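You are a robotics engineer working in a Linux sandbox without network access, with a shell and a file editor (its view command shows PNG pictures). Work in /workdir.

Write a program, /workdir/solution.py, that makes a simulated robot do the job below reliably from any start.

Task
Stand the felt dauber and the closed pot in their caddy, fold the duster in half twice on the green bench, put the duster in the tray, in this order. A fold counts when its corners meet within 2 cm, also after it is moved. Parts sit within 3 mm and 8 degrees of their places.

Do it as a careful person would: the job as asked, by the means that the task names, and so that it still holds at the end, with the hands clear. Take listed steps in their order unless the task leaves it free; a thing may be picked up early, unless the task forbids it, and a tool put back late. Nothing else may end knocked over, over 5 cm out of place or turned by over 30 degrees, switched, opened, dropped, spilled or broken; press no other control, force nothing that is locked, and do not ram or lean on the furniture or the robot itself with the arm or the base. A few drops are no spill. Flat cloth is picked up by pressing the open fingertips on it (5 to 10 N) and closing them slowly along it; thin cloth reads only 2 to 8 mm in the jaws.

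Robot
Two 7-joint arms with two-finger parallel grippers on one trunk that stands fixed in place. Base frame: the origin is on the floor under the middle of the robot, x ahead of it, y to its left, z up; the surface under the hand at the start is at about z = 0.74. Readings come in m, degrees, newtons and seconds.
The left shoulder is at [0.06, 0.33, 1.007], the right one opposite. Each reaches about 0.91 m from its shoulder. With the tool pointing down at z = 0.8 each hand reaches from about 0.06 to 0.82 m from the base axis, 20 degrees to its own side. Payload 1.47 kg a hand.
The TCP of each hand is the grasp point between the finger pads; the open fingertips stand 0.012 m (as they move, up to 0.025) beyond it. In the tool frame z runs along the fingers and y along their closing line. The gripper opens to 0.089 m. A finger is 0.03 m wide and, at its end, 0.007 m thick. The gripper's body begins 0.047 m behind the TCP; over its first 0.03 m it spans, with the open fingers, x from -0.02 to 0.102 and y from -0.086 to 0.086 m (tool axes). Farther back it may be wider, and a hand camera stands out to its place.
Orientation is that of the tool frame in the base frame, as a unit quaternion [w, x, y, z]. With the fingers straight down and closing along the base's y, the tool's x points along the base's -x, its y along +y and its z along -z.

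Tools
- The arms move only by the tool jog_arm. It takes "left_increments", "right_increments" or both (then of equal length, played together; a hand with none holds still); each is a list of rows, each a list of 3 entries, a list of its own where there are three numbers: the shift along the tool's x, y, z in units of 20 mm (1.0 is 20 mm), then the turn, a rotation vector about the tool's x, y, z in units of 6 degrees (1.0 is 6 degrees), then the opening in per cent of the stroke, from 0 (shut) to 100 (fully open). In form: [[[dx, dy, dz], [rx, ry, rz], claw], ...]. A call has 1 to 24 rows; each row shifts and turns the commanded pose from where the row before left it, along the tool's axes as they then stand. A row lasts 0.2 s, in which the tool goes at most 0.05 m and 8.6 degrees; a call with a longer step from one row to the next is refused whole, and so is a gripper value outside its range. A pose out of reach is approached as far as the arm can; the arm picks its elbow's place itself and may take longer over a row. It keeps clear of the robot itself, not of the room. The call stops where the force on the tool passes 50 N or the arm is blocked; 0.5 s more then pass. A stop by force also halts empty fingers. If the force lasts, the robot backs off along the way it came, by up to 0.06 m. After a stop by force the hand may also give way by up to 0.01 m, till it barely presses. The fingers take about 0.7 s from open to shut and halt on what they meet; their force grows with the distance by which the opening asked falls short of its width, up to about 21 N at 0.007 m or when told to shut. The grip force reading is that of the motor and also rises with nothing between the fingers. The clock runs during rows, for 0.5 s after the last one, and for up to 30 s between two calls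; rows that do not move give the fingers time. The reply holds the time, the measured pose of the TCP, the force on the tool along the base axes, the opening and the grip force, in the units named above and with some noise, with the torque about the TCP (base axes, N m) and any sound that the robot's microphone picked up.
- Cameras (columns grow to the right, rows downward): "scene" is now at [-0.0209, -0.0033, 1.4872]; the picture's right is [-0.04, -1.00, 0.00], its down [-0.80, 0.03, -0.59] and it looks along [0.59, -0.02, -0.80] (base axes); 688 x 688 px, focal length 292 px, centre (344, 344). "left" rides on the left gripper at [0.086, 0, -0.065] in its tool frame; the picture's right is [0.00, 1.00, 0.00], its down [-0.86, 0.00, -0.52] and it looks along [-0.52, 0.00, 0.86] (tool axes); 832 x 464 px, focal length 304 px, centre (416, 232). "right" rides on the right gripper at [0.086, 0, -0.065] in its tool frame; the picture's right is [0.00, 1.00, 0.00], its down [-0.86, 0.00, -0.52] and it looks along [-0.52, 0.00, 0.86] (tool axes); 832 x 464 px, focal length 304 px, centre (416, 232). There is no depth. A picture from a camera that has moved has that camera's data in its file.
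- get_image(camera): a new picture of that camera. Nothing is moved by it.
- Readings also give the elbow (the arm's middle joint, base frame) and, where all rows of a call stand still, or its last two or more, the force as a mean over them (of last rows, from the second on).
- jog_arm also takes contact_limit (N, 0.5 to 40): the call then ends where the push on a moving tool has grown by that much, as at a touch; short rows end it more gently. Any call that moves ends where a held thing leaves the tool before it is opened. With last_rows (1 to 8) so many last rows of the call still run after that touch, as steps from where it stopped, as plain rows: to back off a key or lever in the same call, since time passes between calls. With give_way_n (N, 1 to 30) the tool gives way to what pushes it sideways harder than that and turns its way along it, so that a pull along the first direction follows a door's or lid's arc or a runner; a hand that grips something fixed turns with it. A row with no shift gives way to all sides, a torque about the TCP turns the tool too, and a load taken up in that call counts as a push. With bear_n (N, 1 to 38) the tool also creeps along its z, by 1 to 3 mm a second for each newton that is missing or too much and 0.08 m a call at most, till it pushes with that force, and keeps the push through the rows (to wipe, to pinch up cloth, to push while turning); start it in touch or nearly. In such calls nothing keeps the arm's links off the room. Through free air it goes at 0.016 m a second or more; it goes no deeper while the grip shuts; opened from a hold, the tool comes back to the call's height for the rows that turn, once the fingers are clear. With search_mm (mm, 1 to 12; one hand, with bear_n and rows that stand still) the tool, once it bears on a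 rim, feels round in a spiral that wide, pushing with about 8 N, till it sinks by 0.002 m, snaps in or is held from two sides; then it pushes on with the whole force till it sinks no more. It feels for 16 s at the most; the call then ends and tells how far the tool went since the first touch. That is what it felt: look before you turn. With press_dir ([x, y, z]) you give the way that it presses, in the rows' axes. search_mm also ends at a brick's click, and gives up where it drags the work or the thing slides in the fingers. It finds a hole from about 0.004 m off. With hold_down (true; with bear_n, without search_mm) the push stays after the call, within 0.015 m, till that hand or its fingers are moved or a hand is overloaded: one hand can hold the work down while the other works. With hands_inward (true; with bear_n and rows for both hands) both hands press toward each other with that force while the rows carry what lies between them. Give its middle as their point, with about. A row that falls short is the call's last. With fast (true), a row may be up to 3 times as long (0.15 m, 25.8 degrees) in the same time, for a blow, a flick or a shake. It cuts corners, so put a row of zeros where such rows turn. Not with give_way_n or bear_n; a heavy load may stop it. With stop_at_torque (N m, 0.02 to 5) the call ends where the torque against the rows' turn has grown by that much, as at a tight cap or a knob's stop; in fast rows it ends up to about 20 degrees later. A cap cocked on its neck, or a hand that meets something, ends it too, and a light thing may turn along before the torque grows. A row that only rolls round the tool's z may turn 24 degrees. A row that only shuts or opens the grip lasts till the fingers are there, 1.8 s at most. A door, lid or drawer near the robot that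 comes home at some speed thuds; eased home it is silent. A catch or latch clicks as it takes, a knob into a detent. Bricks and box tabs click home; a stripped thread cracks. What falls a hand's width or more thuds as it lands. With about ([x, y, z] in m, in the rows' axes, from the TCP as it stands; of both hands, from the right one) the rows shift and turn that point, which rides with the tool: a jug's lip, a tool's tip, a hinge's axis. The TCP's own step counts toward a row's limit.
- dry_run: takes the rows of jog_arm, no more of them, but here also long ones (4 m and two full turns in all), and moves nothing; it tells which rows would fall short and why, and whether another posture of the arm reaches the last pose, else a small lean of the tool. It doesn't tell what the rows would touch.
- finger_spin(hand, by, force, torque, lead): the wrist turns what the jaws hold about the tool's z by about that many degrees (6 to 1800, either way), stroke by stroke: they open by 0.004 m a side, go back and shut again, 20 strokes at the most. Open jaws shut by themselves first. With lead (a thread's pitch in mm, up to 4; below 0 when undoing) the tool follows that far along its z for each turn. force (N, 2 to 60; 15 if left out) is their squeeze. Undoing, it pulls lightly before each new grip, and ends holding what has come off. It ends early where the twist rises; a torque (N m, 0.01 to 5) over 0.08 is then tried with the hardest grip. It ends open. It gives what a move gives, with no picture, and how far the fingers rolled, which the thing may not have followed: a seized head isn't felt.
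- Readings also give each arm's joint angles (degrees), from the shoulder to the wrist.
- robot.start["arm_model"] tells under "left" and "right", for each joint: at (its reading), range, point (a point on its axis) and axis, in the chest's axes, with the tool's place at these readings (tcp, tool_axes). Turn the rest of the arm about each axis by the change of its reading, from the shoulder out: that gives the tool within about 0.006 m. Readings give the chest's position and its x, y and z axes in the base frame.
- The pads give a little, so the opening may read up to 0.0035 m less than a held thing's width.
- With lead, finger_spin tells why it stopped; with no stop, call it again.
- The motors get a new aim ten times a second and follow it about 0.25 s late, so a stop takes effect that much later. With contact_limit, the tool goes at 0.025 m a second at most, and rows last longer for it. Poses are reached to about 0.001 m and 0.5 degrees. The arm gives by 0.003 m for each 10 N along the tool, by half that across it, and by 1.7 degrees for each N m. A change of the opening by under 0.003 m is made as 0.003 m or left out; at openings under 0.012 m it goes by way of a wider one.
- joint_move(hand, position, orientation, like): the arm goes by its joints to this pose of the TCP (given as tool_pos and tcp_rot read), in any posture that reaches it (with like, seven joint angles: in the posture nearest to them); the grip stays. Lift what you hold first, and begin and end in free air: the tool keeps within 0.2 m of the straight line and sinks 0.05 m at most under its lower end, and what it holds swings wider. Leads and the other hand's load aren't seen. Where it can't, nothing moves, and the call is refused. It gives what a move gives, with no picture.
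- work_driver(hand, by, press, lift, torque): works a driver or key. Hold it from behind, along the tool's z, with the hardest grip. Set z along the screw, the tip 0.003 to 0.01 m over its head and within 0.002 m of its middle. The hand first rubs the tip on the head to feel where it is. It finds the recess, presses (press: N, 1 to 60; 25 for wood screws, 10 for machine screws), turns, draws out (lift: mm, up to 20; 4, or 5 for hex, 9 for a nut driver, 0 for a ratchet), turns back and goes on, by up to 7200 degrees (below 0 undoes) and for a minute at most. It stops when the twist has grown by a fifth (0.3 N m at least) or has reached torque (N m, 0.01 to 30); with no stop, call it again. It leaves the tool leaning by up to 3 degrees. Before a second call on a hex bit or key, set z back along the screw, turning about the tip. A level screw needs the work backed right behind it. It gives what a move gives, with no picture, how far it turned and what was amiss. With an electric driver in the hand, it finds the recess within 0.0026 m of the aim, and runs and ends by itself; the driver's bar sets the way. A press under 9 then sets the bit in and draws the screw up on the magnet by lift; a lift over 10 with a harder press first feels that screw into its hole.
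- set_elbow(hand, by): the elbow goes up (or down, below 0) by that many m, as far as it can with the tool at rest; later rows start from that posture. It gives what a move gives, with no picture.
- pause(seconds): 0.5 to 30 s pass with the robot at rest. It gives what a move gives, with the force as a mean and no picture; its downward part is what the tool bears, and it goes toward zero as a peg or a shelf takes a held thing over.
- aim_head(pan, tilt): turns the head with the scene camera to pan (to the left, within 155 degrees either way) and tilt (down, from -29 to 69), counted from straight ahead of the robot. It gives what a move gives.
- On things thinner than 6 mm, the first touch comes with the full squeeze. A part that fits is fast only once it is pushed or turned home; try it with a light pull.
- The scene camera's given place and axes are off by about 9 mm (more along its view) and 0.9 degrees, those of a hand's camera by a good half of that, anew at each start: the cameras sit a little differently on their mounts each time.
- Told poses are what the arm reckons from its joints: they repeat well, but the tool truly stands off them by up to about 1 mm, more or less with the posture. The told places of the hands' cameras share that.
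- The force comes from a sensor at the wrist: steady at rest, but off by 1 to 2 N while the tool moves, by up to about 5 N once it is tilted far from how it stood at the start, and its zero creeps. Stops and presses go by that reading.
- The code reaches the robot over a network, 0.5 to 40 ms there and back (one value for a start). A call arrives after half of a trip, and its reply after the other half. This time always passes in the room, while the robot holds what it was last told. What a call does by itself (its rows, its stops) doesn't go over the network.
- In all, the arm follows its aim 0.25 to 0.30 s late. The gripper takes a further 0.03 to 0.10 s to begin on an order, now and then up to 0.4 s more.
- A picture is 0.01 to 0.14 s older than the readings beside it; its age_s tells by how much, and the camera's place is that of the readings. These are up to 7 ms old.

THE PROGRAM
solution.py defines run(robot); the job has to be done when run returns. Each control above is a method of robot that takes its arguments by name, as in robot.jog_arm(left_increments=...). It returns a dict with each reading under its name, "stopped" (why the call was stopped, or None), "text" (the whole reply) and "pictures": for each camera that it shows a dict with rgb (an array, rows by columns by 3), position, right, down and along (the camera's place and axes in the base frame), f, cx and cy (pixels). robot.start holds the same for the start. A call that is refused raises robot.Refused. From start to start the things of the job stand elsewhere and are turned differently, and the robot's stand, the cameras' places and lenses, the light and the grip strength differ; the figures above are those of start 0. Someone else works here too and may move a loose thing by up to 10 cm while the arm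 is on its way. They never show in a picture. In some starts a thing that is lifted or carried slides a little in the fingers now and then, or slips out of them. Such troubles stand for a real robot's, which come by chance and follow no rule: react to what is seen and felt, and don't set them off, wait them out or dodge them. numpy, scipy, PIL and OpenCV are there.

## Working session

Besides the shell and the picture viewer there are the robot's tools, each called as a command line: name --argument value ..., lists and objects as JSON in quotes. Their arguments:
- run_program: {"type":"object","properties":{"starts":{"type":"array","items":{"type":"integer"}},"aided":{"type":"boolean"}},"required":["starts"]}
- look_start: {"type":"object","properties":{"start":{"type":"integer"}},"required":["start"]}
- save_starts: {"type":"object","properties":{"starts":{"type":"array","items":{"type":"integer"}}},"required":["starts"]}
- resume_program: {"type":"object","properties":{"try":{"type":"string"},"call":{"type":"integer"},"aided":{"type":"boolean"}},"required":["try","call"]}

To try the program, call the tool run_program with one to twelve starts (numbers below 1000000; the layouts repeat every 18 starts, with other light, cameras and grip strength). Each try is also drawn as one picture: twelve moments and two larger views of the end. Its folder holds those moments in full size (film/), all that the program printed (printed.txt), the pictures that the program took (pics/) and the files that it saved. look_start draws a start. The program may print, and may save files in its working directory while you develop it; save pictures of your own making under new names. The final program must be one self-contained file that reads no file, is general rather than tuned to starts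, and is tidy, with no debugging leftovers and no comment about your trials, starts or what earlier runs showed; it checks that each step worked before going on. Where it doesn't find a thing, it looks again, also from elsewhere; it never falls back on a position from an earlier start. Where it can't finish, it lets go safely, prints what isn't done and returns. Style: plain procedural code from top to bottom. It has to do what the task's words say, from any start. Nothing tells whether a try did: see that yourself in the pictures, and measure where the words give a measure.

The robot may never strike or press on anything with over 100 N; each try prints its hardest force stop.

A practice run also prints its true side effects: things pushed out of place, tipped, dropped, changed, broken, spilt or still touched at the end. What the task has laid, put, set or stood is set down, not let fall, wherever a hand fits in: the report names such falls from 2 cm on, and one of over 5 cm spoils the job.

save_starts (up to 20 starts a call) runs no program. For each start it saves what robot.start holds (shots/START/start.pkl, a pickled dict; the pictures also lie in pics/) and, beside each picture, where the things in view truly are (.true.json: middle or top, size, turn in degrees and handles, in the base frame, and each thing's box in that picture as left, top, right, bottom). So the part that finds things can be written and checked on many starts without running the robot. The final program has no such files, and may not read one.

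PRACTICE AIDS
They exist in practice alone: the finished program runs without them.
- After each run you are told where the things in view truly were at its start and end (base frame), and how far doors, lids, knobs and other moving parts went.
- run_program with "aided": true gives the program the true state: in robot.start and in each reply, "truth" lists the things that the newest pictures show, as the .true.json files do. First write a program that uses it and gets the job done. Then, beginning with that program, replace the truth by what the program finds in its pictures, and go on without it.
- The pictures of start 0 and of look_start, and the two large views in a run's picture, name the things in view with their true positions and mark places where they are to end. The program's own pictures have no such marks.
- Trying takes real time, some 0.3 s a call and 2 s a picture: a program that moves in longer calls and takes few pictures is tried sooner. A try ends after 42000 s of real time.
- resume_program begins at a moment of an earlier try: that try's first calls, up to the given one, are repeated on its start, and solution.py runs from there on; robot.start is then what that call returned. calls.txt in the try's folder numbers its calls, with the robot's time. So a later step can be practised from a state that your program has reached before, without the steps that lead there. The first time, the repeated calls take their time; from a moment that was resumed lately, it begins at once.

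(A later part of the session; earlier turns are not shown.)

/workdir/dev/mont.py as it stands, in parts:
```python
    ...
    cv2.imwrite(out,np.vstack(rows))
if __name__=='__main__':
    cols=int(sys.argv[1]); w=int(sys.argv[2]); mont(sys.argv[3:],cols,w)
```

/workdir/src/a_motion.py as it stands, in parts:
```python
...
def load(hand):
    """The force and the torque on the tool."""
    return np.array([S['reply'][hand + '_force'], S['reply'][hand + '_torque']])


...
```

run_program --starts '[306,307,308,309,310,311,312,313,314,315,316,317]'

```text
start 306: the program ran to its end; ended at 998 s after 548 calls; force stops 0; side effects: none; picture: runs/183_start306/film.png
truly, at the start (base frame, m): caddy middle [0.496, -0.263, 0.748], turned -86.0 degrees; turned pot middle [0.501, -0.103, 0.759], turned -87.0 degrees; turned lid middle [0.41, -0.083, 0.756], turned -51.0 degrees; felt dauber middle [0.403, -0.231, 0.767], turned -127.0 degrees; duster middle [0.547, 0.089, 0.759], its own corners [[0.579, 0.126, 0.743], [0.646, 0.093, 0.761], [0.447, 0.03, 0.741], [0.51, 0.157, 0.744]], 25% lying open; green bench top [0.69, -0.37, 0.74], turned -180.0 degrees; tray top [0.69, -0.236, 0.745], turned -115.0 degrees; maple pillar middle [0.462, -0.423, 0.822], turned -90.0 degrees; maple pillar middle [0.462, -0.471, 0.822], turned -90.0 degrees; maple pillar middle [0.462, -0.519, 0.822], turned -90.0 degrees; red candle middle [0.408, -0.423, 0.78], turned -90.0 degrees; vane wheel middle [0.628, -0.48, 0.763], turned -90.0 degrees; red candle middle [0.408, -0.471, 0.78], turned -90.0 degrees; maple pillar middle [0.462, -0.567, 0.822], turned -90.0 degrees; tray middle [0.69, -0.236, 0.755], turned -115.0 degrees; pillar rack middle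 [0.435, -0.495, 0.752], turned -90.0 degrees
truly, at the end (base frame, m): caddy middle [0.496, -0.263, 0.748], turned -86.0 degrees; turned pot middle [0.495, -0.235, 0.763], turned -87.0 degrees; turned lid middle [0.495, -0.235, 0.79], turned -50.0 degrees; felt dauber middle [0.499, -0.306, 0.771], turned -126.0 degrees; duster middle [0.7, -0.245, 0.749], its own corners [[0.681, -0.144, 0.751], [0.699, -0.145, 0.746], [0.7, -0.146, 0.753], [0.687, -0.137, 0.749]], 26% lying open; green bench top [0.69, -0.37, 0.74], turned -180.0 degrees; tray top [0.69, -0.236, 0.745], turned -115.0 degrees; maple pillar middle [0.462, -0.567, 0.822], turned -90.0 degrees; maple pillar middle [0.462, -0.519, 0.822], turned -90.0 degrees; maple pillar middle [0.462, -0.471, 0.822], turned -90.0 degrees; maple pillar middle [0.462, -0.423, 0.822], turned -90.0 degrees; red candle middle [0.408, -0.567, 0.78], turned -90.0 degrees; red candle middle [0.408, -0.519, 0.78], turned -90.0 degrees; turned tree middle [0.408, -0.646, 0.783], turned -90.0 degrees; red candle middle [0.408, -0.471, 0.78], turned -90.0 degrees; turned tree middle [0.408, -0.693, 0.783], turned -90.0 degrees
truly, parts that move: postal carton back bottom flap turns from 90 (shut) to 0 (open) degrees: 0 at the start, 0 to 0 on the way, 0 at the end; postal carton back wall turns from 90 (shut) to 0 (open) degrees: 178 at the start, 178 to 178 on the way, 178 at the end; postal carton back top flap turns from 90 (shut) to 0 (open) degrees: 0 at the start, 0 to 0 on the way, 0 at the end; postal carton front bottom flap turns from 90 (shut) to 0 (open) degrees: 0 at the start, 0 to 0 on the way, 0 at the end; postal carton left bottom flap turns from 90 (shut) to 0 (open) degrees: 0 at the start, 0 to 0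 on the way, 0 at the end; postal carton left wall turns from 90 (shut) to 0 (open) degrees: 2 at the start, 2 to 2 on the way, 2 at the end; postal carton left top flap turns from 90 (shut) to 0 (open) degrees: 0 at the start, 0 to 0 on the way, 0 at the end
Done.

start 307: the program ran to its end; ended at 3161 s after 1619 calls; force stops 0; side effects: none; picture: runs/183_start307/film.png
truly, at the start (base frame, m): caddy middle [0.397, -0.249, 0.748], turned -96.0 degrees; turned pot middle [0.304, -0.088, 0.759], turned -106.0 degrees; turned lid middle [0.295, -0.236, 0.756], turned -151.0 degrees; felt dauber middle [0.398, -0.358, 0.767], turned 32.0 degrees; duster middle [0.403, 0.031, 0.756], its own corners [[0.436, 0.053, 0.741], [0.491, -0.007, 0.764], [0.294, -0.011, 0.741], [0.383, 0.107, 0.741]], 26% lying open; green bench top [0.59, -0.37, 0.74], turned 180.0 degrees; tray top [0.581, -0.246, 0.745], turned -82.0 degrees; maple pillar middle [0.362, -0.423, 0.822], turned -90.0 degrees; maple pillar middle [0.362, -0.471, 0.822], turned -90.0 degrees; maple pillar middle [0.362, -0.519, 0.822], turned -90.0 degrees; vane wheel middle [0.528, -0.48, 0.763], turned -90.0 degrees; red candle middle [0.308, -0.423, 0.78], turned -90.0 degrees; tray middle [0.581, -0.246, 0.755], turned -82.0 degrees; maple pillar middle [0.362, -0.567, 0.822], turned -90.0 degrees; red candle middle [0.308, -0.471, 0.78], turned -90.0 degrees; pillar rack middle [0.335, -0.495, 0.752], turned -90.0 degrees
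truly, at the end (base frame, m): caddy middle [0.396, -0.248, 0.748], turned -95.0 degrees; turned pot middle [0.398, -0.22, 0.763], turned -105.0 degrees; turned lid middle [0.398, -0.219, 0.79], turned -149.0 degrees; felt dauber middle [0.392, -0.291, 0.771], turned 33.0 degrees; duster middle [0.587, -0.27, 0.75], its own corners [[0.51, -0.2, 0.75], [0.518, -0.217, 0.766], [0.508, -0.204, 0.752], [0.525, -0.212, 0.747]], 24% lying open; green bench top [0.59, -0.37, 0.74], turned 180.0 degrees; tray top [0.581, -0.246, 0.745], turned -82.0 degrees; maple pillar middle [0.362, -0.567, 0.822], turned -90.0 degrees; maple pillar middle [0.362, -0.519, 0.822], turned -90.0 degrees; maple pillar middle [0.362, -0.471, 0.822], turned -90.0 degrees; maple pillar middle [0.362, -0.423, 0.822], turned -90.0 degrees; red candle middle [0.308, -0.567, 0.78], turned -90.0 degrees; red candle middle [0.308, -0.519, 0.78], turned -90.0 degrees; postal carton back wall middle [0.43, 0.6, 0.751], turned to 178.0 degrees (shut 90.0, open 0.0); turned tree middle [0.308, -0.646, 0.783], turned -90.0 degrees; red candle middle [0.308, -0.471, 0.78], turned -90.0 degrees
truly, parts that move: postal carton back wall turns from 90 (shut) to 0 (open) degrees: 178 at the start, 178 to 178 on the way, 178 at the end; postal carton back bottom flap turns from 90 (shut) to 0 (open) degrees: 0 at the start, 0 to 0 on the way, 0 at the end; postal carton back top flap turns from 90 (shut) to 0 (open) degrees: 0 at the start, 0 to 0 on the way, 0 at the end; postal carton front bottom flap turns from 90 (shut) to 0 (open) degrees: 0 at the start, 0 to 0 on the way, 0 at the end; postal carton left wall turns from 90 (shut) to 0 (open) degrees: 2 at the start, 2 to 2 on the way, 2 at the end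; postal carton left bottom flap turns from 90 (shut) to 0 (open) degrees: 0 at the start, 0 to 0 on the way, 0 at the end; postal carton left top flap turns from 90 (shut) to 0 (open) degrees: 0 at the start, 0 to 0 on the way, 0 at the end
Not done: the duster is not seen to lie in the tray with its corners together.

start 308: the program ran to its end; ended at 1383 s after 736 calls; force stops 0; side effects: none; picture: runs/183_start308/film.png
truly, at the start (base frame, m): caddy middle [0.46, -0.245, 0.748], turned -75.0 degrees; turned pot middle [0.45, -0.071, 0.759], turned 76.0 degrees; turned lid middle [0.348, -0.209, 0.756], turned -109.0 degrees; felt dauber middle [0.335, -0.069, 0.767], turned -178.0 degrees; duster middle [0.507, 0.125, 0.756], its own corners [[0.525, 0.175, 0.741], [0.609, 0.163, 0.755], [0.42, 0.036, 0.741], [0.459, 0.19, 0.741]], 27% lying open; green bench top [0.64, -0.32, 0.74], turned 180.0 degrees; tray top [0.649, -0.207, 0.745], turned -81.0 degrees; maple pillar middle [0.412, -0.373, 0.822], turned -90.0 degrees; maple pillar middle [0.412, -0.421, 0.822], turned -90.0 degrees; maple pillar middle [0.412, -0.469, 0.822], turned -90.0 degrees; red candle middle [0.358, -0.373, 0.78], turned -90.0 degrees; red candle middle [0.358, -0.421, 0.78], turned -90.0 degrees; maple pillar middle [0.412, -0.517, 0.822], turned -90.0 degrees; red candle middle [0.358, -0.469, 0.78], turned -90.0 degrees; pillar rack middle [0.385, -0.445, 0.752], turned -90.0 degrees; red candle middle [0.358, -0.517, 0.78], turned -90.0 degrees
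truly, at the end (base frame, m): caddy middle [0.461, -0.244, 0.748], turned -75.0 degrees; turned pot middle [0.455, -0.217, 0.763], turned 77.0 degrees; turned lid middle [0.455, -0.217, 0.79], turned -109.0 degrees; felt dauber middle [0.473, -0.285, 0.771], turned -178.0 degrees; duster middle [0.662, -0.216, 0.749], its own corners [[0.596, -0.146, 0.765], [0.606, -0.13, 0.746], [0.601, -0.133, 0.749], [0.592, -0.138, 0.747]], 26% lying open; green bench top [0.64, -0.32, 0.74], turned 180.0 degrees; tray top [0.65, -0.207, 0.745], turned -81.0 degrees; maple pillar middle [0.412, -0.517, 0.822], turned -90.0 degrees; maple pillar middle [0.412, -0.469, 0.822], turned -90.0 degrees; maple pillar middle [0.412, -0.421, 0.822], turned -90.0 degrees; turned tree middle [0.358, -0.596, 0.783], turned -90.0 degrees; red candle middle [0.358, -0.517, 0.78], turned -90.0 degrees; turned tree middle [0.358, -0.643, 0.783], turned -90.0 degrees; maple pillar middle [0.412, -0.373, 0.822], turned -90.0 degrees; red candle middle [0.358, -0.469, 0.78], turned -90.0 degrees; fan shaft middle [0.358, -0.784, 0.825], turned -90.0 degrees
truly, parts that move: postal carton right bottom flap turns from 90 (shut) to 0 (open) degrees: -0 at the start, -0 to -0 on the way, -0 at the end; postal carton back bottom flap turns from 90 (shut) to 0 (open) degrees: 0 at the start, 0 to 0 on the way, 0 at the end; postal carton right wall turns from 90 (shut) to 0 (open) degrees: 2 at the start, 2 to 2 on the way, 2 at the end; postal carton back wall turns from 90 (shut) to 0 (open) degrees: 178 at the start, 178 to 178 on the way, 178 at the end; postal carton right top flap turns from 90 (shut) to 0 (open) degrees: -0 at the start, -0 to -0 on the way, -0 at the end; postal carton back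 top flap turns from 90 (shut) to 0 (open) degrees: 0 at the start, 0 to 0 on the way, 0 at the end; postal carton front bottom flap turns from 90 (shut) to 0 (open) degrees: 0 at the start, 0 to 0 on the way, 0 at the end; postal carton left bottom flap turns from 90 (shut) to 0 (open) degrees: 0 at the start, 0 to 0 on the way, 0 at the end
Done.

start 309: the program ran to its end; ended at 1089 s after 551 calls; force stops 0; side effects: none; picture: runs/183_start309/film.png
truly, at the start (base frame, m): caddy middle [0.4, -0.1, 0.748], turned -90.0 degrees; turned pot middle [0.301, -0.05, 0.759], turned 38.0 degrees; turned lid middle [0.372, 0.063, 0.756], turned -110.0 degrees; felt dauber middle [0.384, -0.203, 0.767], turned 22.0 degrees; duster middle [0.463, 0.233, 0.756], its own corners [[0.508, 0.251, 0.741], [0.549, 0.168, 0.761], [0.335, 0.225, 0.741], [0.469, 0.322, 0.741]], 29% lying open; green bench top [0.59, -0.22, 0.74], turned 180.0 degrees; tray top [0.589, -0.086, 0.745], turned -80.0 degrees; maple pillar middle [0.362, -0.273, 0.822], turned -90.0 degrees; maple pillar middle [0.362, -0.321, 0.822], turned -90.0 degrees; maple pillar middle [0.362, -0.369, 0.822], turned -90.0 degrees; red candle middle [0.308, -0.273, 0.78], turned -90.0 degrees; red candle middle [0.308, -0.321, 0.78], turned -90.0 degrees; maple pillar middle [0.362, -0.417, 0.822], turned -90.0 degrees; vane wheel middle [0.528, -0.33, 0.763], turned -90.0 degrees; tray middle [0.589, -0.086, 0.755], turned -80.0 degrees; pillar rack middle [0.335, -0.345, 0.752], turned -90.0 degrees
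truly, at the end (base frame, m): caddy middle [0.4, -0.099, 0.748], turned -90.0 degrees; turned pot middle [0.4, -0.071, 0.763], turned 44.0 degrees; turned lid middle [0.4, -0.071, 0.79], turned -106.0 degrees; felt dauber middle [0.4, -0.142, 0.771], turned 21.0 degrees; duster middle [0.604, -0.096, 0.75], its own corners [[0.552, -0.012, 0.746], [0.545, -0.018, 0.758], [0.536, -0.015, 0.75], [0.552, -0.009, 0.754]], 24% lying open; green bench top [0.59, -0.22, 0.74], turned 180.0 degrees; tray top [0.589, -0.086, 0.745], turned -80.0 degrees; fan shaft middle [0.308, -0.684, 0.825], turned -90.0 degrees; maple pillar middle [0.362, -0.417, 0.822], turned -90.0 degrees; red tape gun middle [0.454, 0.55, 0.769], turned 0.0 degrees; turned tree middle [0.308, -0.543, 0.783], turned -90.0 degrees; turned tree middle [0.308, -0.59, 0.783], turned -90.0 degrees; turned tree middle [0.308, -0.496, 0.783], turned -90.0 degrees; turned tree middle [0.308, -0.637, 0.783], turned -90.0 degrees; maple pillar middle [0.362, -0.369, 0.822], turned -90.0 degrees; pyramid base middle [0.495, -0.54, 0.755], turned -90.0 degrees
truly, parts that move: postal carton right wall turns from 90 (shut) to 0 (open) degrees: 2 at the start, 2 to 2 on the way, 2 at the end; postal carton back wall turns from 90 (shut) to 0 (open) degrees: 178 at the start, 178 to 178 on the way, 178 at the end; postal carton back bottom flap turns from 90 (shut) to 0 (open) degrees: 0 at the start, 0 to 0 on the way, 0 at the end; postal carton back top flap turns from 90 (shut) to 0 (open) degrees: 0 at the start, 0 to 0 on the way, 0 at the end
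Done.

start 310: the program ran to its end; ended at 611 s after 354 calls; force stops 0; side effects: none; picture: runs/183_start310/film.png
truly, at the start (base frame, m): caddy middle [0.517, -0.281, 0.748], turned -90.0 degrees; turned pot middle [0.507, -0.072, 0.759], turned 168.0 degrees; turned lid middle [0.422, -0.22, 0.756], turned -19.0 degrees; felt dauber middle [0.38, -0.343, 0.767], turned 67.0 degrees; duster middle [0.518, 0.072, 0.76], its own corners [[0.546, 0.123, 0.741], [0.608, 0.043, 0.754], [0.413, 0.011, 0.741], [0.496, 0.153, 0.742]], 26% lying open; green bench top [0.69, -0.37, 0.74], turned 180.0 degrees; tray top [0.699, -0.223, 0.745], turned -75.0 degrees; maple pillar middle [0.462, -0.423, 0.822], turned -90.0 degrees; maple pillar middle [0.462, -0.471, 0.822], turned -90.0 degrees; maple pillar middle [0.462, -0.519, 0.822], turned -90.0 degrees; maple pillar middle [0.462, -0.567, 0.822], turned -90.0 degrees; red candle middle [0.408, -0.423, 0.78], turned -90.0 degrees; red candle middle [0.408, -0.471, 0.78], turned -90.0 degrees; red candle middle [0.408, -0.519, 0.78], turned -90.0 degrees; pillar rack middle [0.435, -0.495, 0.752], turned -90.0 degrees; red candle middle [0.408, -0.567, 0.78], turned -90.0 degrees
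truly, at the end (base frame, m): caddy middle [0.519, -0.281, 0.748], turned -90.0 degrees; turned pot middle [0.52, -0.254, 0.763], turned 168.0 degrees; turned lid middle [0.52, -0.253, 0.79], turned -17.0 degrees; felt dauber middle [0.519, -0.324, 0.771], turned 67.0 degrees; duster middle [0.717, -0.223, 0.749], its own corners [[0.648, -0.149, 0.748], [0.652, -0.142, 0.746], [0.652, -0.146, 0.746], [0.644, -0.146, 0.746]], 25% lying open; green bench top [0.69, -0.37, 0.74], turned 180.0 degrees; tray top [0.699, -0.223, 0.745], turned -75.0 degrees; maple pillar middle [0.462, -0.567, 0.822], turned -90.0 degrees; maple pillar middle [0.462, -0.519, 0.822], turned -90.0 degrees; maple pillar middle [0.462, -0.471, 0.822], turned -90.0 degrees; maple pillar middle [0.462, -0.423, 0.822], turned -90.0 degrees; red candle middle [0.408, -0.567, 0.78], turned -90.0 degrees; red candle middle [0.408, -0.519, 0.78], turned -90.0 degrees; turned tree middle [0.408, -0.646, 0.783], turned -90.0 degrees; red candle middle [0.408, -0.471, 0.78], turned -90.0 degrees; turned tree middle [0.408, -0.693, 0.783], turned -90.0 degrees
truly, parts that move: postal carton back bottom flap turns from 90 (shut) to 0 (open) degrees: 0 at the start, 0 to 0 on the way, 0 at the end; postal carton right bottom flap turns from 90 (shut) to 0 (open) degrees: -0 at the start, -0 to -0 on the way, -0 at the end; postal carton back wall turns from 90 (shut) to 0 (open) degrees: 178 at the start, 178 to 178 on the way, 178 at the end; postal carton right wall turns from 90 (shut) to 0 (open) degrees: 2 at the start, 2 to 2 on the way, 2 at the end; postal carton back top flap turns from 90 (shut) to 0 (open) degrees: 0 at the start, 0 to 0 on the way, 0 at the end; postal carton front bottom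 flap turns from 90 (shut) to 0 (open) degrees: 0 at the start, 0 to 0 on the way, 0 at the end; postal carton left wall turns from 90 (shut) to 0 (open) degrees: 2 at the start, 2 to 2 on the way, 2 at the end; postal carton left top flap turns from 90 (shut) to 0 (open) degrees: 0 at the start, 0 to 0 on the way, 0 at the end
Done.

start 311: the program ran to its end; ended at 462 s after 268 calls; force stops 0; side effects: none; picture: runs/183_start311/film.png
truly, at the start (base frame, m): caddy middle [0.511, -0.266, 0.748], turned -82.0 degrees; turned pot middle [0.378, -0.12, 0.759], turned 31.0 degrees; turned lid middle [0.373, -0.261, 0.756], turned -38.0 degrees; felt dauber middle [0.516, -0.116, 0.767], turned -38.0 degrees; duster middle [0.598, 0.041, 0.76], its own corners [[0.625, 0.08, 0.742], [0.69, 0.018, 0.755], [0.502, -0.021, 0.741], [0.567, 0.115, 0.742]], 26% lying open; green bench top [0.69, -0.37, 0.74], turned 180.0 degrees; tray top [0.707, -0.244, 0.745], turned -70.0 degrees; maple pillar middle [0.462, -0.423, 0.822], turned -90.0 degrees; maple pillar middle [0.462, -0.471, 0.822], turned -90.0 degrees; red candle middle [0.408, -0.423, 0.78], turned -90.0 degrees; red candle middle [0.408, -0.471, 0.78], turned -90.0 degrees; maple pillar middle [0.462, -0.519, 0.822], turned -90.0 degrees; red candle middle [0.408, -0.519, 0.78], turned -90.0 degrees; pillar rack middle [0.435, -0.495, 0.752], turned -90.0 degrees; maple pillar middle [0.462, -0.567, 0.822], turned -90.0 degrees; tray middle [0.707, -0.244, 0.755], turned -70.0 degrees
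truly, at the end (base frame, m): caddy middle [0.512, -0.266, 0.748], turned -82.0 degrees; turned pot middle [0.508, -0.238, 0.763], turned 31.0 degrees; turned lid middle [0.508, -0.238, 0.79], turned -37.0 degrees; felt dauber middle [0.517, -0.308, 0.771], turned -38.0 degrees; duster middle [0.723, -0.241, 0.749], its own corners [[0.652, -0.174, 0.751], [0.65, -0.168, 0.748], [0.651, -0.169, 0.749], [0.644, -0.171, 0.748]], 25% lying open; green bench top [0.69, -0.37, 0.74], turned 180.0 degrees; tray top [0.707, -0.244, 0.745], turned -70.0 degrees; maple pillar middle [0.462, -0.567, 0.822], turned -90.0 degrees; maple pillar middle [0.462, -0.519, 0.822], turned -90.0 degrees; maple pillar middle [0.462, -0.471, 0.822], turned -90.0 degrees; maple pillar middle [0.462, -0.423, 0.822], turned -90.0 degrees; red candle middle [0.408, -0.567, 0.78], turned -90.0 degrees; red candle middle [0.408, -0.519, 0.78], turned -90.0 degrees; turned tree middle [0.408, -0.646, 0.783], turned -90.0 degrees; red candle middle [0.408, -0.471, 0.78], turned -90.0 degrees; turned tree middle [0.408, -0.693, 0.783], turned -90.0 degrees
truly, parts that move: postal carton right bottom flap turns from 90 (shut) to 0 (open) degrees: -0 at the start, -0 to -0 on the way, -0 at the end; postal carton back bottom flap turns from 90 (shut) to 0 (open) degrees: 0 at the start, 0 to 0 on the way, 0 at the end; postal carton right wall turns from 90 (shut) to 0 (open) degrees: 2 at the start, 2 to 2 on the way, 2 at the end; postal carton back wall turns from 90 (shut) to 0 (open) degrees: 178 at the start, 178 to 178 on the way, 178 at the end; postal carton back top flap turns from 90 (shut) to 0 (open) degrees: 0 at the start, 0 to 0 on the way, 0 at the end; postal carton front bottom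 flap turns from 90 (shut) to 0 (open) degrees: 0 at the start, 0 to 0 on the way, 0 at the end; postal carton left bottom flap turns from 90 (shut) to 0 (open) degrees: 0 at the start, 0 to 0 on the way, 0 at the end; postal carton left wall turns from 90 (shut) to 0 (open) degrees: 2 at the start, 2 to 2 on the way, 2 at the end
Done.

start 312: the program ran to its end; ended at 519 s after 287 calls; force stops 0; side effects: none; picture: runs/183_start312/film.png
truly, at the start (base frame, m): caddy middle [0.502, -0.127, 0.748], turned -113.0 degrees; turned pot middle [0.394, -0.167, 0.759], turned 98.0 degrees; turned lid middle [0.402, -0.294, 0.756], turned -164.0 degrees; felt dauber middle [0.409, -0.109, 0.767], turned 7.0 degrees; duster middle [0.532, 0.132, 0.764], its own corners [[0.552, 0.165, 0.74], [0.623, 0.13, 0.757], [0.443, 0.057, 0.742], [0.479, 0.193, 0.741]], 25% lying open; green bench top [0.69, -0.32, 0.74], turned 180.0 degrees; tray top [0.704, -0.176, 0.745], turned -94.0 degrees; maple pillar middle [0.462, -0.373, 0.822], turned -90.0 degrees; maple pillar middle [0.462, -0.421, 0.822], turned -90.0 degrees; red candle middle [0.408, -0.373, 0.78], turned -90.0 degrees; red candle middle [0.408, -0.421, 0.78], turned -90.0 degrees; maple pillar middle [0.462, -0.469, 0.822], turned -90.0 degrees; red candle middle [0.408, -0.469, 0.78], turned -90.0 degrees; pillar rack middle [0.435, -0.445, 0.752], turned -90.0 degrees; maple pillar middle [0.462, -0.517, 0.822], turned -90.0 degrees; red candle middle [0.408, -0.517, 0.78], turned -90.0 degrees
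truly, at the end (base frame, m): caddy middle [0.499, -0.129, 0.748], turned -115.0 degrees; turned pot middle [0.511, -0.103, 0.763], turned 97.0 degrees; turned lid middle [0.511, -0.103, 0.79], turned -165.0 degrees; felt dauber middle [0.481, -0.168, 0.771], turned 8.0 degrees; duster middle [0.714, -0.2, 0.751], its own corners [[0.655, -0.107, 0.746], [0.75, -0.225, 0.751], [0.653, -0.113, 0.755], [0.665, -0.109, 0.746]], 24% lying open; green bench top [0.69, -0.32, 0.74], turned 180.0 degrees; tray top [0.704, -0.176, 0.745], turned -94.0 degrees; maple pillar middle [0.462, -0.517, 0.822], turned -90.0 degrees; maple pillar middle [0.462, -0.469, 0.822], turned -90.0 degrees; maple pillar middle [0.462, -0.421, 0.822], turned -90.0 degrees; turned tree middle [0.408, -0.596, 0.783], turned -90.0 degrees; red candle middle [0.408, -0.517, 0.78], turned -90.0 degrees; turned tree middle [0.408, -0.643, 0.783], turned -90.0 degrees; red candle middle [0.408, -0.469, 0.78], turned -90.0 degrees; fan shaft middle [0.408, -0.784, 0.825], turned -90.0 degrees; maple pillar middle [0.462, -0.373, 0.822], turned -90.0 degrees
truly, parts that move: postal carton right bottom flap turns from 90 (shut) to 0 (open) degrees: -0 at the start, -0 to -0 on the way, -0 at the end; postal carton back bottom flap turns from 90 (shut) to 0 (open) degrees: 0 at the start, 0 to 0 on the way, 0 at the end; postal carton right wall turns from 90 (shut) to 0 (open) degrees: 2 at the start, 2 to 2 on the way, 2 at the end; postal carton back wall turns from 90 (shut) to 0 (open) degrees: 178 at the start, 178 to 178 on the way, 178 at the end; postal carton back top flap turns from 90 (shut) to 0 (open) degrees: 0 at the start, 0 to 0 on the way, 0 at the end; postal carton front bottom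 flap turns from 90 (shut) to 0 (open) degrees: 0 at the start, 0 to 0 on the way, 0 at the end; postal carton left bottom flap turns from 90 (shut) to 0 (open) degrees: 0 at the start, 0 to 0 on the way, 0 at the end; postal carton left wall turns from 90 (shut) to 0 (open) degrees: 2 at the start, 2 to 2 on the way, 2 at the end
Done.

start 313: the program ran to its end; ended at 3322 s after 1653 calls; force stops 0; side effects: none; picture: runs/183_start313/film.png
truly, at the start (base frame, m): caddy middle [0.339, -0.058, 0.748], turned 94.0 degrees; turned pot middle [0.253, -0.005, 0.759], turned 162.0 degrees; turned lid middle [0.343, -0.228, 0.756], turned 124.0 degrees; felt dauber middle [0.246, -0.236, 0.767], turned 8.0 degrees; duster middle [0.428, 0.191, 0.76], its own corners [[0.462, 0.236, 0.741], [0.516, 0.152, 0.756], [0.332, 0.146, 0.741], [0.406, 0.27, 0.742]], 26% lying open; green bench top [0.54, -0.27, 0.74], turned 180.0 degrees; tray top [0.563, -0.161, 0.745], turned -93.0 degrees; maple pillar middle [0.312, -0.323, 0.822], turned -90.0 degrees; maple pillar middle [0.312, -0.371, 0.822], turned -90.0 degrees; maple pillar middle [0.312, -0.419, 0.822], turned -90.0 degrees; red candle middle [0.258, -0.323, 0.78], turned -90.0 degrees; vane wheel middle [0.478, -0.38, 0.763], turned -90.0 degrees; red candle middle [0.258, -0.371, 0.78], turned -90.0 degrees; maple pillar middle [0.312, -0.467, 0.822], turned -90.0 degrees; tray middle [0.563, -0.161, 0.755], turned -93.0 degrees; pillar rack middle [0.285, -0.395, 0.752], turned -90.0 degrees
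truly, at the end (base frame, m): caddy middle [0.34, -0.057, 0.748], turned 94.0 degrees; turned pot middle [0.343, -0.085, 0.763], turned 160.0 degrees; turned lid middle [0.343, -0.085, 0.79], turned 124.0 degrees; felt dauber middle [0.337, -0.015, 0.771], turned 11.0 degrees; duster middle [0.589, 0.218, 0.742], its own corners [[0.409, 0.089, 0.741], [0.479, 0.369, 0.758], [0.765, 0.35, 0.749], [0.689, 0.061, 0.741]], 98% lying open; green bench top [0.54, -0.27, 0.74], turned 180.0 degrees; tray top [0.563, -0.161, 0.745], turned -93.0 degrees; maple pillar middle [0.312, -0.467, 0.822], turned -90.0 degrees; red tape gun middle [0.404, 0.5, 0.769], turned 0.0 degrees; maple pillar middle [0.312, -0.419, 0.822], turned -90.0 degrees; pyramid base middle [0.445, -0.59, 0.755], turned -90.0 degrees; fan shaft middle [0.258, -0.734, 0.825], turned -90.0 degrees; turned tree middle [0.258, -0.546, 0.783], turned -90.0 degrees; maple pillar middle [0.312, -0.371, 0.822], turned -90.0 degrees; turned tree middle [0.258, -0.593, 0.783], turned -90.0 degrees; turned tree middle [0.258, -0.64, 0.783], turned -90.0 degrees
truly, parts that move: postal carton back wall turns from 90 (shut) to 0 (open) degrees: 178 at the start, 178 to 178 on the way, 178 at the end; postal carton back top flap turns from 90 (shut) to 0 (open) degrees: 0 at the start, 0 to 0 on the way, 0 at the end; postal carton back bottom flap turns from 90 (shut) to 0 (open) degrees: 0 at the start, 0 to 0 on the way, 0 at the end; postal carton left wall turns from 90 (shut) to 0 (open) degrees: 2 at the start, 2 to 2 on the way, 2 at the end; postal carton left top flap turns from 90 (shut) to 0 (open) degrees: 0 at the start, 0 to 0 on the way, 0 at the end; postal carton front bottom flap turns from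 90 (shut) to 0 (open) degrees: 0 at the start, 0 to 0 on the way, 0 at the end
Not done: the duster is not folded and not in the tray.

start 314: the program ran to its end; ended at 441 s after 258 calls; force stops 0; side effects: none; picture: runs/183_start314/film.png
truly, at the start (base frame, m): caddy middle [0.555, -0.335, 0.748], turned -90.0 degrees; turned pot middle [0.569, -0.099, 0.759], turned 23.0 degrees; turned lid middle [0.452, -0.361, 0.756], turned -164.0 degrees; felt dauber middle [0.513, -0.217, 0.767], turned -41.0 degrees; duster middle [0.57, 0.064, 0.757], its own corners [[0.614, 0.089, 0.741], [0.664, 0.023, 0.756], [0.46, 0.037, 0.741], [0.566, 0.152, 0.741]], 29% lying open; green bench top [0.74, -0.42, 0.74], turned 180.0 degrees; tray top [0.739, -0.306, 0.745], turned -83.0 degrees; maple pillar middle [0.512, -0.473, 0.822], turned -90.0 degrees; maple pillar middle [0.512, -0.521, 0.822], turned -90.0 degrees; red candle middle [0.458, -0.473, 0.78], turned -90.0 degrees; red candle middle [0.458, -0.521, 0.78], turned -90.0 degrees; maple pillar middle [0.512, -0.569, 0.822], turned -90.0 degrees; red candle middle [0.458, -0.569, 0.78], turned -90.0 degrees; pillar rack middle [0.485, -0.545, 0.752], turned -90.0 degrees; maple pillar middle [0.512, -0.617, 0.822], turned -90.0 degrees; red candle middle [0.458, -0.617, 0.78], turned -90.0 degrees
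truly, at the end (base frame, m): caddy middle [0.557, -0.334, 0.748], turned -90.0 degrees; turned pot middle [0.558, -0.306, 0.763], turned 23.0 degrees; turned lid middle [0.558, -0.306, 0.79], turned -165.0 degrees; felt dauber middle [0.557, -0.377, 0.771], turned -41.0 degrees; duster middle [0.749, -0.322, 0.748], its own corners [[0.676, -0.247, 0.746], [0.675, -0.247, 0.748], [0.678, -0.253, 0.749], [0.677, -0.252, 0.752]], 25% lying open; green bench top [0.74, -0.42, 0.74], turned 180.0 degrees; tray top [0.739, -0.306, 0.745], turned -83.0 degrees; maple pillar middle [0.512, -0.569, 0.822], turned -90.0 degrees; maple pillar middle [0.512, -0.521, 0.822], turned -90.0 degrees; maple pillar middle [0.512, -0.617, 0.822], turned -90.0 degrees; maple pillar middle [0.512, -0.473, 0.822], turned -90.0 degrees; red candle middle [0.458, -0.569, 0.78], turned -90.0 degrees; red candle middle [0.458, -0.521, 0.78], turned -90.0 degrees; red candle middle [0.458, -0.617, 0.78], turned -90.0 degrees; red candle middle [0.458, -0.473, 0.78], turned -90.0 degrees; turned tree middle [0.458, -0.696, 0.783], turned -90.0 degrees
truly, parts that move: postal carton right bottom flap turns from 90 (shut) to 0 (open) degrees: -0 at the start, -0 to -0 on the way, -0 at the end; postal carton back bottom flap turns from 90 (shut) to 0 (open) degrees: 0 at the start, 0 to 0 on the way, 0 at the end; postal carton back wall turns from 90 (shut) to 0 (open) degrees: 178 at the start, 178 to 178 on the way, 178 at the end; postal carton front bottom flap turns from 90 (shut) to 0 (open) degrees: 0 at the start, 0 to 0 on the way, 0 at the end; postal carton left bottom flap turns from 90 (shut) to 0 (open) degrees: 0 at the start, 0 to 0 on the way, 0 at the end; postal carton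 left wall turns from 90 (shut) to 0 (open) degrees: 2 at the start, 2 to 2 on the way, 2 at the end; postal carton back top flap turns from 90 (shut) to 0 (open) degrees: 0 at the start, 0 to 0 on the way, 0 at the end; postal carton left top flap turns from 90 (shut) to 0 (open) degrees: 0 at the start, 0 to 0 on the way, 0 at the end
Done.

start 315: the program ran to its end; ended at 517 s after 274 calls; force stops 0; side effects: none; picture: runs/183_start315/film.png
truly, at the start (base frame, m): caddy middle [0.55, -0.15, 0.748], turned -90.0 degrees; turned pot middle [0.454, -0.072, 0.759], turned 52.0 degrees; turned lid middle [0.629, 0.04, 0.756], turned -150.0 degrees; felt dauber middle [0.463, -0.211, 0.767], turned 125.0 degrees; duster middle [0.57, 0.16, 0.759], its own corners [[0.598, 0.207, 0.743], [0.664, 0.144, 0.766], [0.479, 0.098, 0.741], [0.52, 0.248, 0.743]], 28% lying open; green bench top [0.74, -0.27, 0.74], turned 180.0 degrees; tray top [0.726, -0.149, 0.745], turned -101.0 degrees; maple pillar middle [0.512, -0.323, 0.822], turned -90.0 degrees; maple pillar middle [0.512, -0.371, 0.822], turned -90.0 degrees; red candle middle [0.458, -0.323, 0.78], turned -90.0 degrees; maple pillar middle [0.512, -0.419, 0.822], turned -90.0 degrees; red candle middle [0.458, -0.371, 0.78], turned -90.0 degrees; pillar rack middle [0.485, -0.395, 0.752], turned -90.0 degrees; tray middle [0.726, -0.149, 0.755], turned -101.0 degrees; red candle middle [0.458, -0.419, 0.78], turned -90.0 degrees; maple pillar middle [0.512, -0.467, 0.822], turned -90.0 degrees
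truly, at the end (base frame, m): caddy middle [0.551, -0.151, 0.748], turned -90.0 degrees; turned pot middle [0.551, -0.122, 0.763], turned 52.0 degrees; turned lid middle [0.552, -0.122, 0.79], turned -149.0 degrees; felt dauber middle [0.551, -0.193, 0.771], turned 124.0 degrees; duster middle [0.734, -0.165, 0.749], its own corners [[0.707, -0.068, 0.75], [0.705, -0.063, 0.746], [0.703, -0.065, 0.746], [0.7, -0.065, 0.746]], 25% lying open; green bench top [0.74, -0.27, 0.74], turned 180.0 degrees; tray top [0.726, -0.15, 0.745], turned -102.0 degrees; fan shaft middle [0.458, -0.734, 0.825], turned -90.0 degrees; maple pillar middle [0.512, -0.467, 0.822], turned -90.0 degrees; turned tree middle [0.458, -0.546, 0.783], turned -90.0 degrees; turned tree middle [0.458, -0.593, 0.783], turned -90.0 degrees; turned tree middle [0.458, -0.64, 0.783], turned -90.0 degrees; maple pillar middle [0.512, -0.419, 0.822], turned -90.0 degrees; red candle middle [0.458, -0.467, 0.78], turned -90.0 degrees; turned tree middle [0.458, -0.687, 0.783], turned -90.0 degrees; red candle middle [0.458, -0.419, 0.78], turned -90.0 degrees
truly, parts that move: postal carton back bottom flap turns from 90 (shut) to 0 (open) degrees: 0 at the start, 0 to 0 on the way, 0 at the end; postal carton back wall turns from 90 (shut) to 0 (open) degrees: 178 at the start, 178 to 178 on the way, 178 at the end; postal carton back top flap turns from 90 (shut) to 0 (open) degrees: 0 at the start, 0 to 0 on the way, 0 at the end; postal carton front bottom flap turns from 90 (shut) to 0 (open) degrees: 0 at the start, 0 to 0 on the way, 0 at the end
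Done.

start 316: the program ran to its end; ended at 1658 s after 824 calls; force stops 0; side effects: none; picture: runs/183_start316/film.png
truly, at the start (base frame, m): caddy middle [0.469, -0.256, 0.748], turned -92.0 degrees; turned pot middle [0.392, -0.113, 0.759], turned -137.0 degrees; turned lid middle [0.342, -0.277, 0.756], turned -88.0 degrees; felt dauber middle [0.331, -0.351, 0.767], turned -37.0 degrees; duster middle [0.56, 0.101, 0.76], its own corners [[0.599, 0.137, 0.745], [0.66, 0.08, 0.76], [0.456, 0.049, 0.741], [0.549, 0.182, 0.743]], 28% lying open; green bench top [0.64, -0.37, 0.74], turned -180.0 degrees; tray top [0.647, -0.24, 0.745], turned -88.0 degrees; maple pillar middle [0.412, -0.423, 0.822], turned -90.0 degrees; maple pillar middle [0.412, -0.471, 0.822], turned -90.0 degrees; red candle middle [0.358, -0.423, 0.78], turned -90.0 degrees; maple pillar middle [0.412, -0.519, 0.822], turned -90.0 degrees; red candle middle [0.358, -0.471, 0.78], turned -90.0 degrees; maple pillar middle [0.412, -0.567, 0.822], turned -90.0 degrees; pillar rack middle [0.385, -0.495, 0.752], turned -90.0 degrees; red candle middle [0.358, -0.519, 0.78], turned -90.0 degrees; vane wheel middle [0.578, -0.48, 0.763], turned -90.0 degrees
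truly, at the end (base frame, m): caddy middle [0.469, -0.255, 0.748], turned -92.0 degrees; turned pot middle [0.47, -0.227, 0.763], turned -136.0 degrees; turned lid middle [0.47, -0.227, 0.79], turned -87.0 degrees; felt dauber middle [0.468, -0.299, 0.771], turned -37.0 degrees; duster middle [0.656, -0.259, 0.75], its own corners [[0.596, -0.167, 0.751], [0.587, -0.184, 0.748], [0.591, -0.187, 0.749], [0.596, -0.181, 0.754]], 25% lying open; green bench top [0.64, -0.37, 0.74], turned -180.0 degrees; tray top [0.647, -0.24, 0.745], turned -88.0 degrees; maple pillar middle [0.412, -0.567, 0.822], turned -90.0 degrees; maple pillar middle [0.412, -0.519, 0.822], turned -90.0 degrees; maple pillar middle [0.412, -0.471, 0.822], turned -90.0 degrees; maple pillar middle [0.412, -0.423, 0.822], turned -90.0 degrees; red candle middle [0.358, -0.567, 0.78], turned -90.0 degrees; red candle middle [0.358, -0.519, 0.78], turned -90.0 degrees; turned tree middle [0.358, -0.646, 0.783], turned -90.0 degrees; red candle middle [0.358, -0.471, 0.78], turned -90.0 degrees; postal carton back bottom flap middle [0.391, 0.6, 0.751], turned to 0.0 degrees (shut 90.0, open 0.0)
truly, parts that move: postal carton back bottom flap turns from 90 (shut) to 0 (open) degrees: 0 at the start, 0 to 0 on the way, 0 at the end; postal carton right bottom flap turns from 90 (shut) to 0 (open) degrees: -0 at the start, -0 to -0 on the way, -0 at the end; postal carton back wall turns from 90 (shut) to 0 (open) degrees: 178 at the start, 178 to 178 on the way, 178 at the end; postal carton back top flap turns from 90 (shut) to 0 (open) degrees: 0 at the start, 0 to 0 on the way, 0 at the end; postal carton front bottom flap turns from 90 (shut) to 0 (open) degrees: 0 at the start, 0 to 0 on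 the way, 0 at the end; postal carton left bottom flap turns from 90 (shut) to 0 (open) degrees: 0 at the start, 0 to 0 on the way, 0 at the end; postal carton left wall turns from 90 (shut) to 0 (open) degrees: 2 at the start, 2 to 2 on the way, 2 at the end; postal carton left top flap turns from 90 (shut) to 0 (open) degrees: 0 at the start, 0 to 0 on the way, 0 at the end
Done.

start 317: the program ran to its end; ended at 1294 s after 674 calls; force stops 0; side effects: none; picture: runs/183_start317/film.png
truly, at the start (base frame, m): caddy middle [0.335, -0.141, 0.748], turned -95.0 degrees; turned pot middle [0.237, -0.301, 0.759], turned 61.0 degrees; turned lid middle [0.231, -0.189, 0.756], turned -128.0 degrees; felt dauber middle [0.345, -0.034, 0.767], turned 106.0 degrees; duster middle [0.373, 0.157, 0.758], its own corners [[0.406, 0.203, 0.741], [0.467, 0.12, 0.763], [0.27, 0.104, 0.741], [0.341, 0.233, 0.741]], 27% lying open; green bench top [0.54, -0.32, 0.74], turned 180.0 degrees; tray top [0.54, -0.164, 0.745], turned -68.0 degrees; maple pillar middle [0.312, -0.373, 0.822], turned -90.0 degrees; maple pillar middle [0.312, -0.421, 0.822], turned -90.0 degrees; maple pillar middle [0.312, -0.469, 0.822], turned -90.0 degrees; red candle middle [0.258, -0.373, 0.78], turned -90.0 degrees; red candle middle [0.258, -0.421, 0.78], turned -90.0 degrees; maple pillar middle [0.312, -0.517, 0.822], turned -90.0 degrees; vane wheel middle [0.478, -0.43, 0.763], turned -90.0 degrees; red candle middle [0.258, -0.469, 0.78], turned -90.0 degrees; pillar rack middle [0.285, -0.445, 0.752], turned -90.0 degrees
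truly, at the end (base frame, m): caddy middle [0.336, -0.142, 0.748], turned -95.0 degrees; turned pot middle [0.339, -0.115, 0.763], turned 61.0 degrees; turned lid middle [0.339, -0.114, 0.79], turned -128.0 degrees; felt dauber middle [0.332, -0.185, 0.771], turned 104.0 degrees; duster middle [0.554, -0.182, 0.748], its own corners [[0.468, -0.133, 0.75], [0.46, -0.135, 0.748], [0.464, -0.13, 0.747], [0.461, -0.127, 0.746]], 25% lying open; green bench top [0.54, -0.32, 0.74], turned 180.0 degrees; tray top [0.54, -0.164, 0.745], turned -68.0 degrees; maple pillar middle [0.312, -0.517, 0.822], turned -90.0 degrees; maple pillar middle [0.312, -0.469, 0.822], turned -90.0 degrees; maple pillar middle [0.312, -0.421, 0.822], turned -90.0 degrees; red tape gun middle [0.404, 0.45, 0.769], turned 0.0 degrees; pyramid base middle [0.445, -0.64, 0.755], turned -90.0 degrees; maple pillar middle [0.312, -0.373, 0.822], turned -90.0 degrees; postal carton right wall middle [0.38, 0.62, 0.744], turned to 2.0 degrees (shut 90.0, open 0.0); postal carton back wall middle [0.38, 0.65, 0.751], turned to 178.0 degrees (shut 90.0, open 0.0); postal carton back top flap middle [0.469, 0.65, 0.751], turned to 0.0 degrees (shut 90.0, open 0.0)
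truly, parts that move: postal carton right wall turns from 90 (shut) to 0 (open) degrees: 2 at the start, 2 to 2 on the way, 2 at the end; postal carton back wall turns from 90 (shut) to 0 (open) degrees: 178 at the start, 178 to 178 on the way, 178 at the end; postal carton back top flap turns from 90 (shut) to 0 (open) degrees: 0 at the start, 0 to 0 on the way, 0 at the end; postal carton right bottom flap turns from 90 (shut) to 0 (open) degrees: -0 at the start, -0 to -0 on the way, -0 at the end; postal carton back bottom flap turns from 90 (shut) to 0 (open) degrees: 0 at the start, 0 to 0 on the way, 0 at the end; postal carton left wall turns from 90 (shut) to 0 (open) degrees: 2 at the start, 2 to 2 on the way, 2 at the end; postal carton left top flap turns from 90 (shut) to 0 (open) degrees: 0 at the start, 0 to 0 on the way, 0 at the end; postal carton front bottom flap turns from 90 (shut) to 0 (open) degrees: 0 at the start, 0 to 0 on the way, 0 at the end
Done.
```

```bash
cd /workdir; cp solution.py dev/solution_183.py; ls runs/183_start312/ runs/183_start312/pics | head -80 | tr '\n' ' '; cat dev/last.py; cat dev/tl.py; cat runs/183_start312/pics/$(ls runs/183_start312/pics | grep json | tail -1) | head -c 900
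```

```text
runs/183_start312/: calls.txt film film.png pics printed.txt solution.py  runs/183_start312/pics: 000_left.json 000_left.png 000_right.json 000_right.png 000_scene.json 000_scene.png 005_left.json 005_left.png 010_right.json 010_right.png 012_right.json 012_right.png 016_right.json 016_right.png 018_right.json 018_right.png 033_right.json 033_right.png 036_right.json 036_right.png 039_right.json 039_right.png 041_right.json 041_right.png 055_right.json 055_right.png 058_right.json 058_right.png 061_right.json 061_right.png 063_right.json 063_right.png 077_right.json 077_right.png 081_right.json 081_right.png 089_left.json 089_left.png 121_left.json 121_left.png 149_left.json 149_left.png 175_left.json 175_left.png 195_left.json 195_left.png 217_left.json 217_left.png 236_left.json 236_left.png 260_left.json 260_left.png 277_left.json 277_left.png 291_left.json 291_left.png 295_left.json 295_left.png 321_right.json 321_right.png 323_right.json 323_right.png 326_right.json 326_right.png 328_right.json 328_right.png # last.py RUN N : the last N looks of each start
import sys,glob,re,subprocess
a=[]
for d in sorted(glob.glob('/workdir/runs/%s_*'%sys.argv[1])):
    L=open(d+'/log.txt').read(); n=len(re.findall(r'^t\d+ T ',L,re.M))
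    if 'DRAW_IN' in L: a.append('%s:%d-%d'%(d.split('start')[1],n-int(sys.argv[2]),n-1))
subprocess.run(['python3','tl.py',sys.argv[1]]+a)
# tl.py RUN START:k,k-k ... chosen tiles of dbg.jpg
import sys,cv2,numpy as np
T=[]
for a in sys.argv[2:]:
    s,ks=a.split(':'); im=cv2.imread('/workdir/runs/%s_start%s/dbg.jpg'%(sys.argv[1],s))
    for part in ks.split(','):
        r=[int(v) for v in part.split('-')]
        for k in range(r[0],r[-1]+1):
            t=im[k//6*300:k//6*300+300,k%6*300:k%6*300+300].copy()
            if t.shape[0]==300 and t.any(): t=cv2.convertScaleAbs(t,alpha=1.25); cv2.putText(t,'%s:%d'%(s,k),(4,294),0,0.55,(0,255,255),1); T.append(t)
T+=[T[0]*0]*(-len(T)%6)
cv2.imwrite('/workdir/dev/v.jpg',np.vstack([np.hstack(T[i:i+6]) for i in range(0,len(T),6)]))
{"position": [0.4923, -0.0483, 0.964], "right": [1.0, -0.0016, 0.0001], "down": [-0.0014, -0.8553, 0.5181], "along": [-0.0008, -0.5181, -0.8553], "f": 303.6, "cx": 416.0, "cy": 232.0, "age_s": 0.024}
```

```bash
cd /workdir/dev; cat > uv.py <<'EOF'
# uv.py RUN START [first last] : top-down tiles of duster pictures of an unaided try
import sys,glob,json,cv2,numpy as np,re
def tiles(run,st,N=200):
    d='/workdir/runs/%s_start%s'%(run,st); T=[]
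    for f in sorted(glob.glob(d+'/pics/*.png'),key=lambda f:int(f.split('/')[-1].split('_')[0])):
        if 'scene' in f: continue
        j=json.load(open(f[:-4]+'.json')); im=cv2.imread(f); n=int(f.split('/')[-1].split('_')[0])
        if n<60: continue
        P=np.array(j['position']); A=np.array([j['right'],j['down'],j['along']]).T
        L=np.log(cv2.GaussianBlur(im.astype(np.float32),(0,0),1.5)+4); m=((L[...,0]-L[...,1])<-0.55)&(L[...,2]-L[...,1]>0.05)
        k,lab,stt,cen=cv2.connectedComponentsWithStats(m.astype(np.uint8))
        if k<2 or stt[1:,4].max()<1500: continue
        vv,uu=np.nonzero(lab==1+stt[1:,4].argmax()); r=np.c_[(uu-416)/303.6,(vv-232)/303.6,np.ones(len(uu))]@A.T
        p=P+r*((0.745-P[2])/r[:,2])[:,None]; c=(p.min(0)+p.max(0))/2; half=0.22 if np.ptp(p,axis=0).max()>0.25 else 0.14
        if P[2]<0.93: t=cv2.resize(im[100:420,256:576],(N,N),interpolation=cv2.INTER_AREA)
        else:
            s=np.linspace(half,-half,2*N); g=np.stack(np.meshgrid(c[0]+s,c[1]+s,[0.745],indexing='ij'),-1)[:,:,0]
            q=(g-P)@A; t=cv2.resize(cv2.remap(im,(q[...,:2]/q[...,2:]*303.6+[416,232]).astype(np.float32),None,1),(N,N),interpolation=cv2.INTER_AREA)
        cv2.putText(t,'%d:%d%s'%(len(T),n,f.split('_')[-1][0]),(2,N-4),0,0.45,(255,255,255),1); T.append(t)
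    return T
if __name__=='__main__':
    T=[]; N=int(sys.argv[2])
    for a in sys.argv[3:]:
        st,_,r=a.partition(':'); t=tiles(sys.argv[1],st,N); t=eval('t[%s]'%(r or ':'))
        cv2.putText(t[0],st,(2,14),0,0.5,(255,255,0),2); T+=t
    W=1800//N; T+=[T[0]*0]*(-len(T)%W)
    cv2.imwrite('/workdir/dev/v.jpg',np.vstack([np.hstack(T[i:i+W]) for i in range(0,len(T),W)]))
EOF
python3 uv.py 183 150 307
```

```text
(no output)
```

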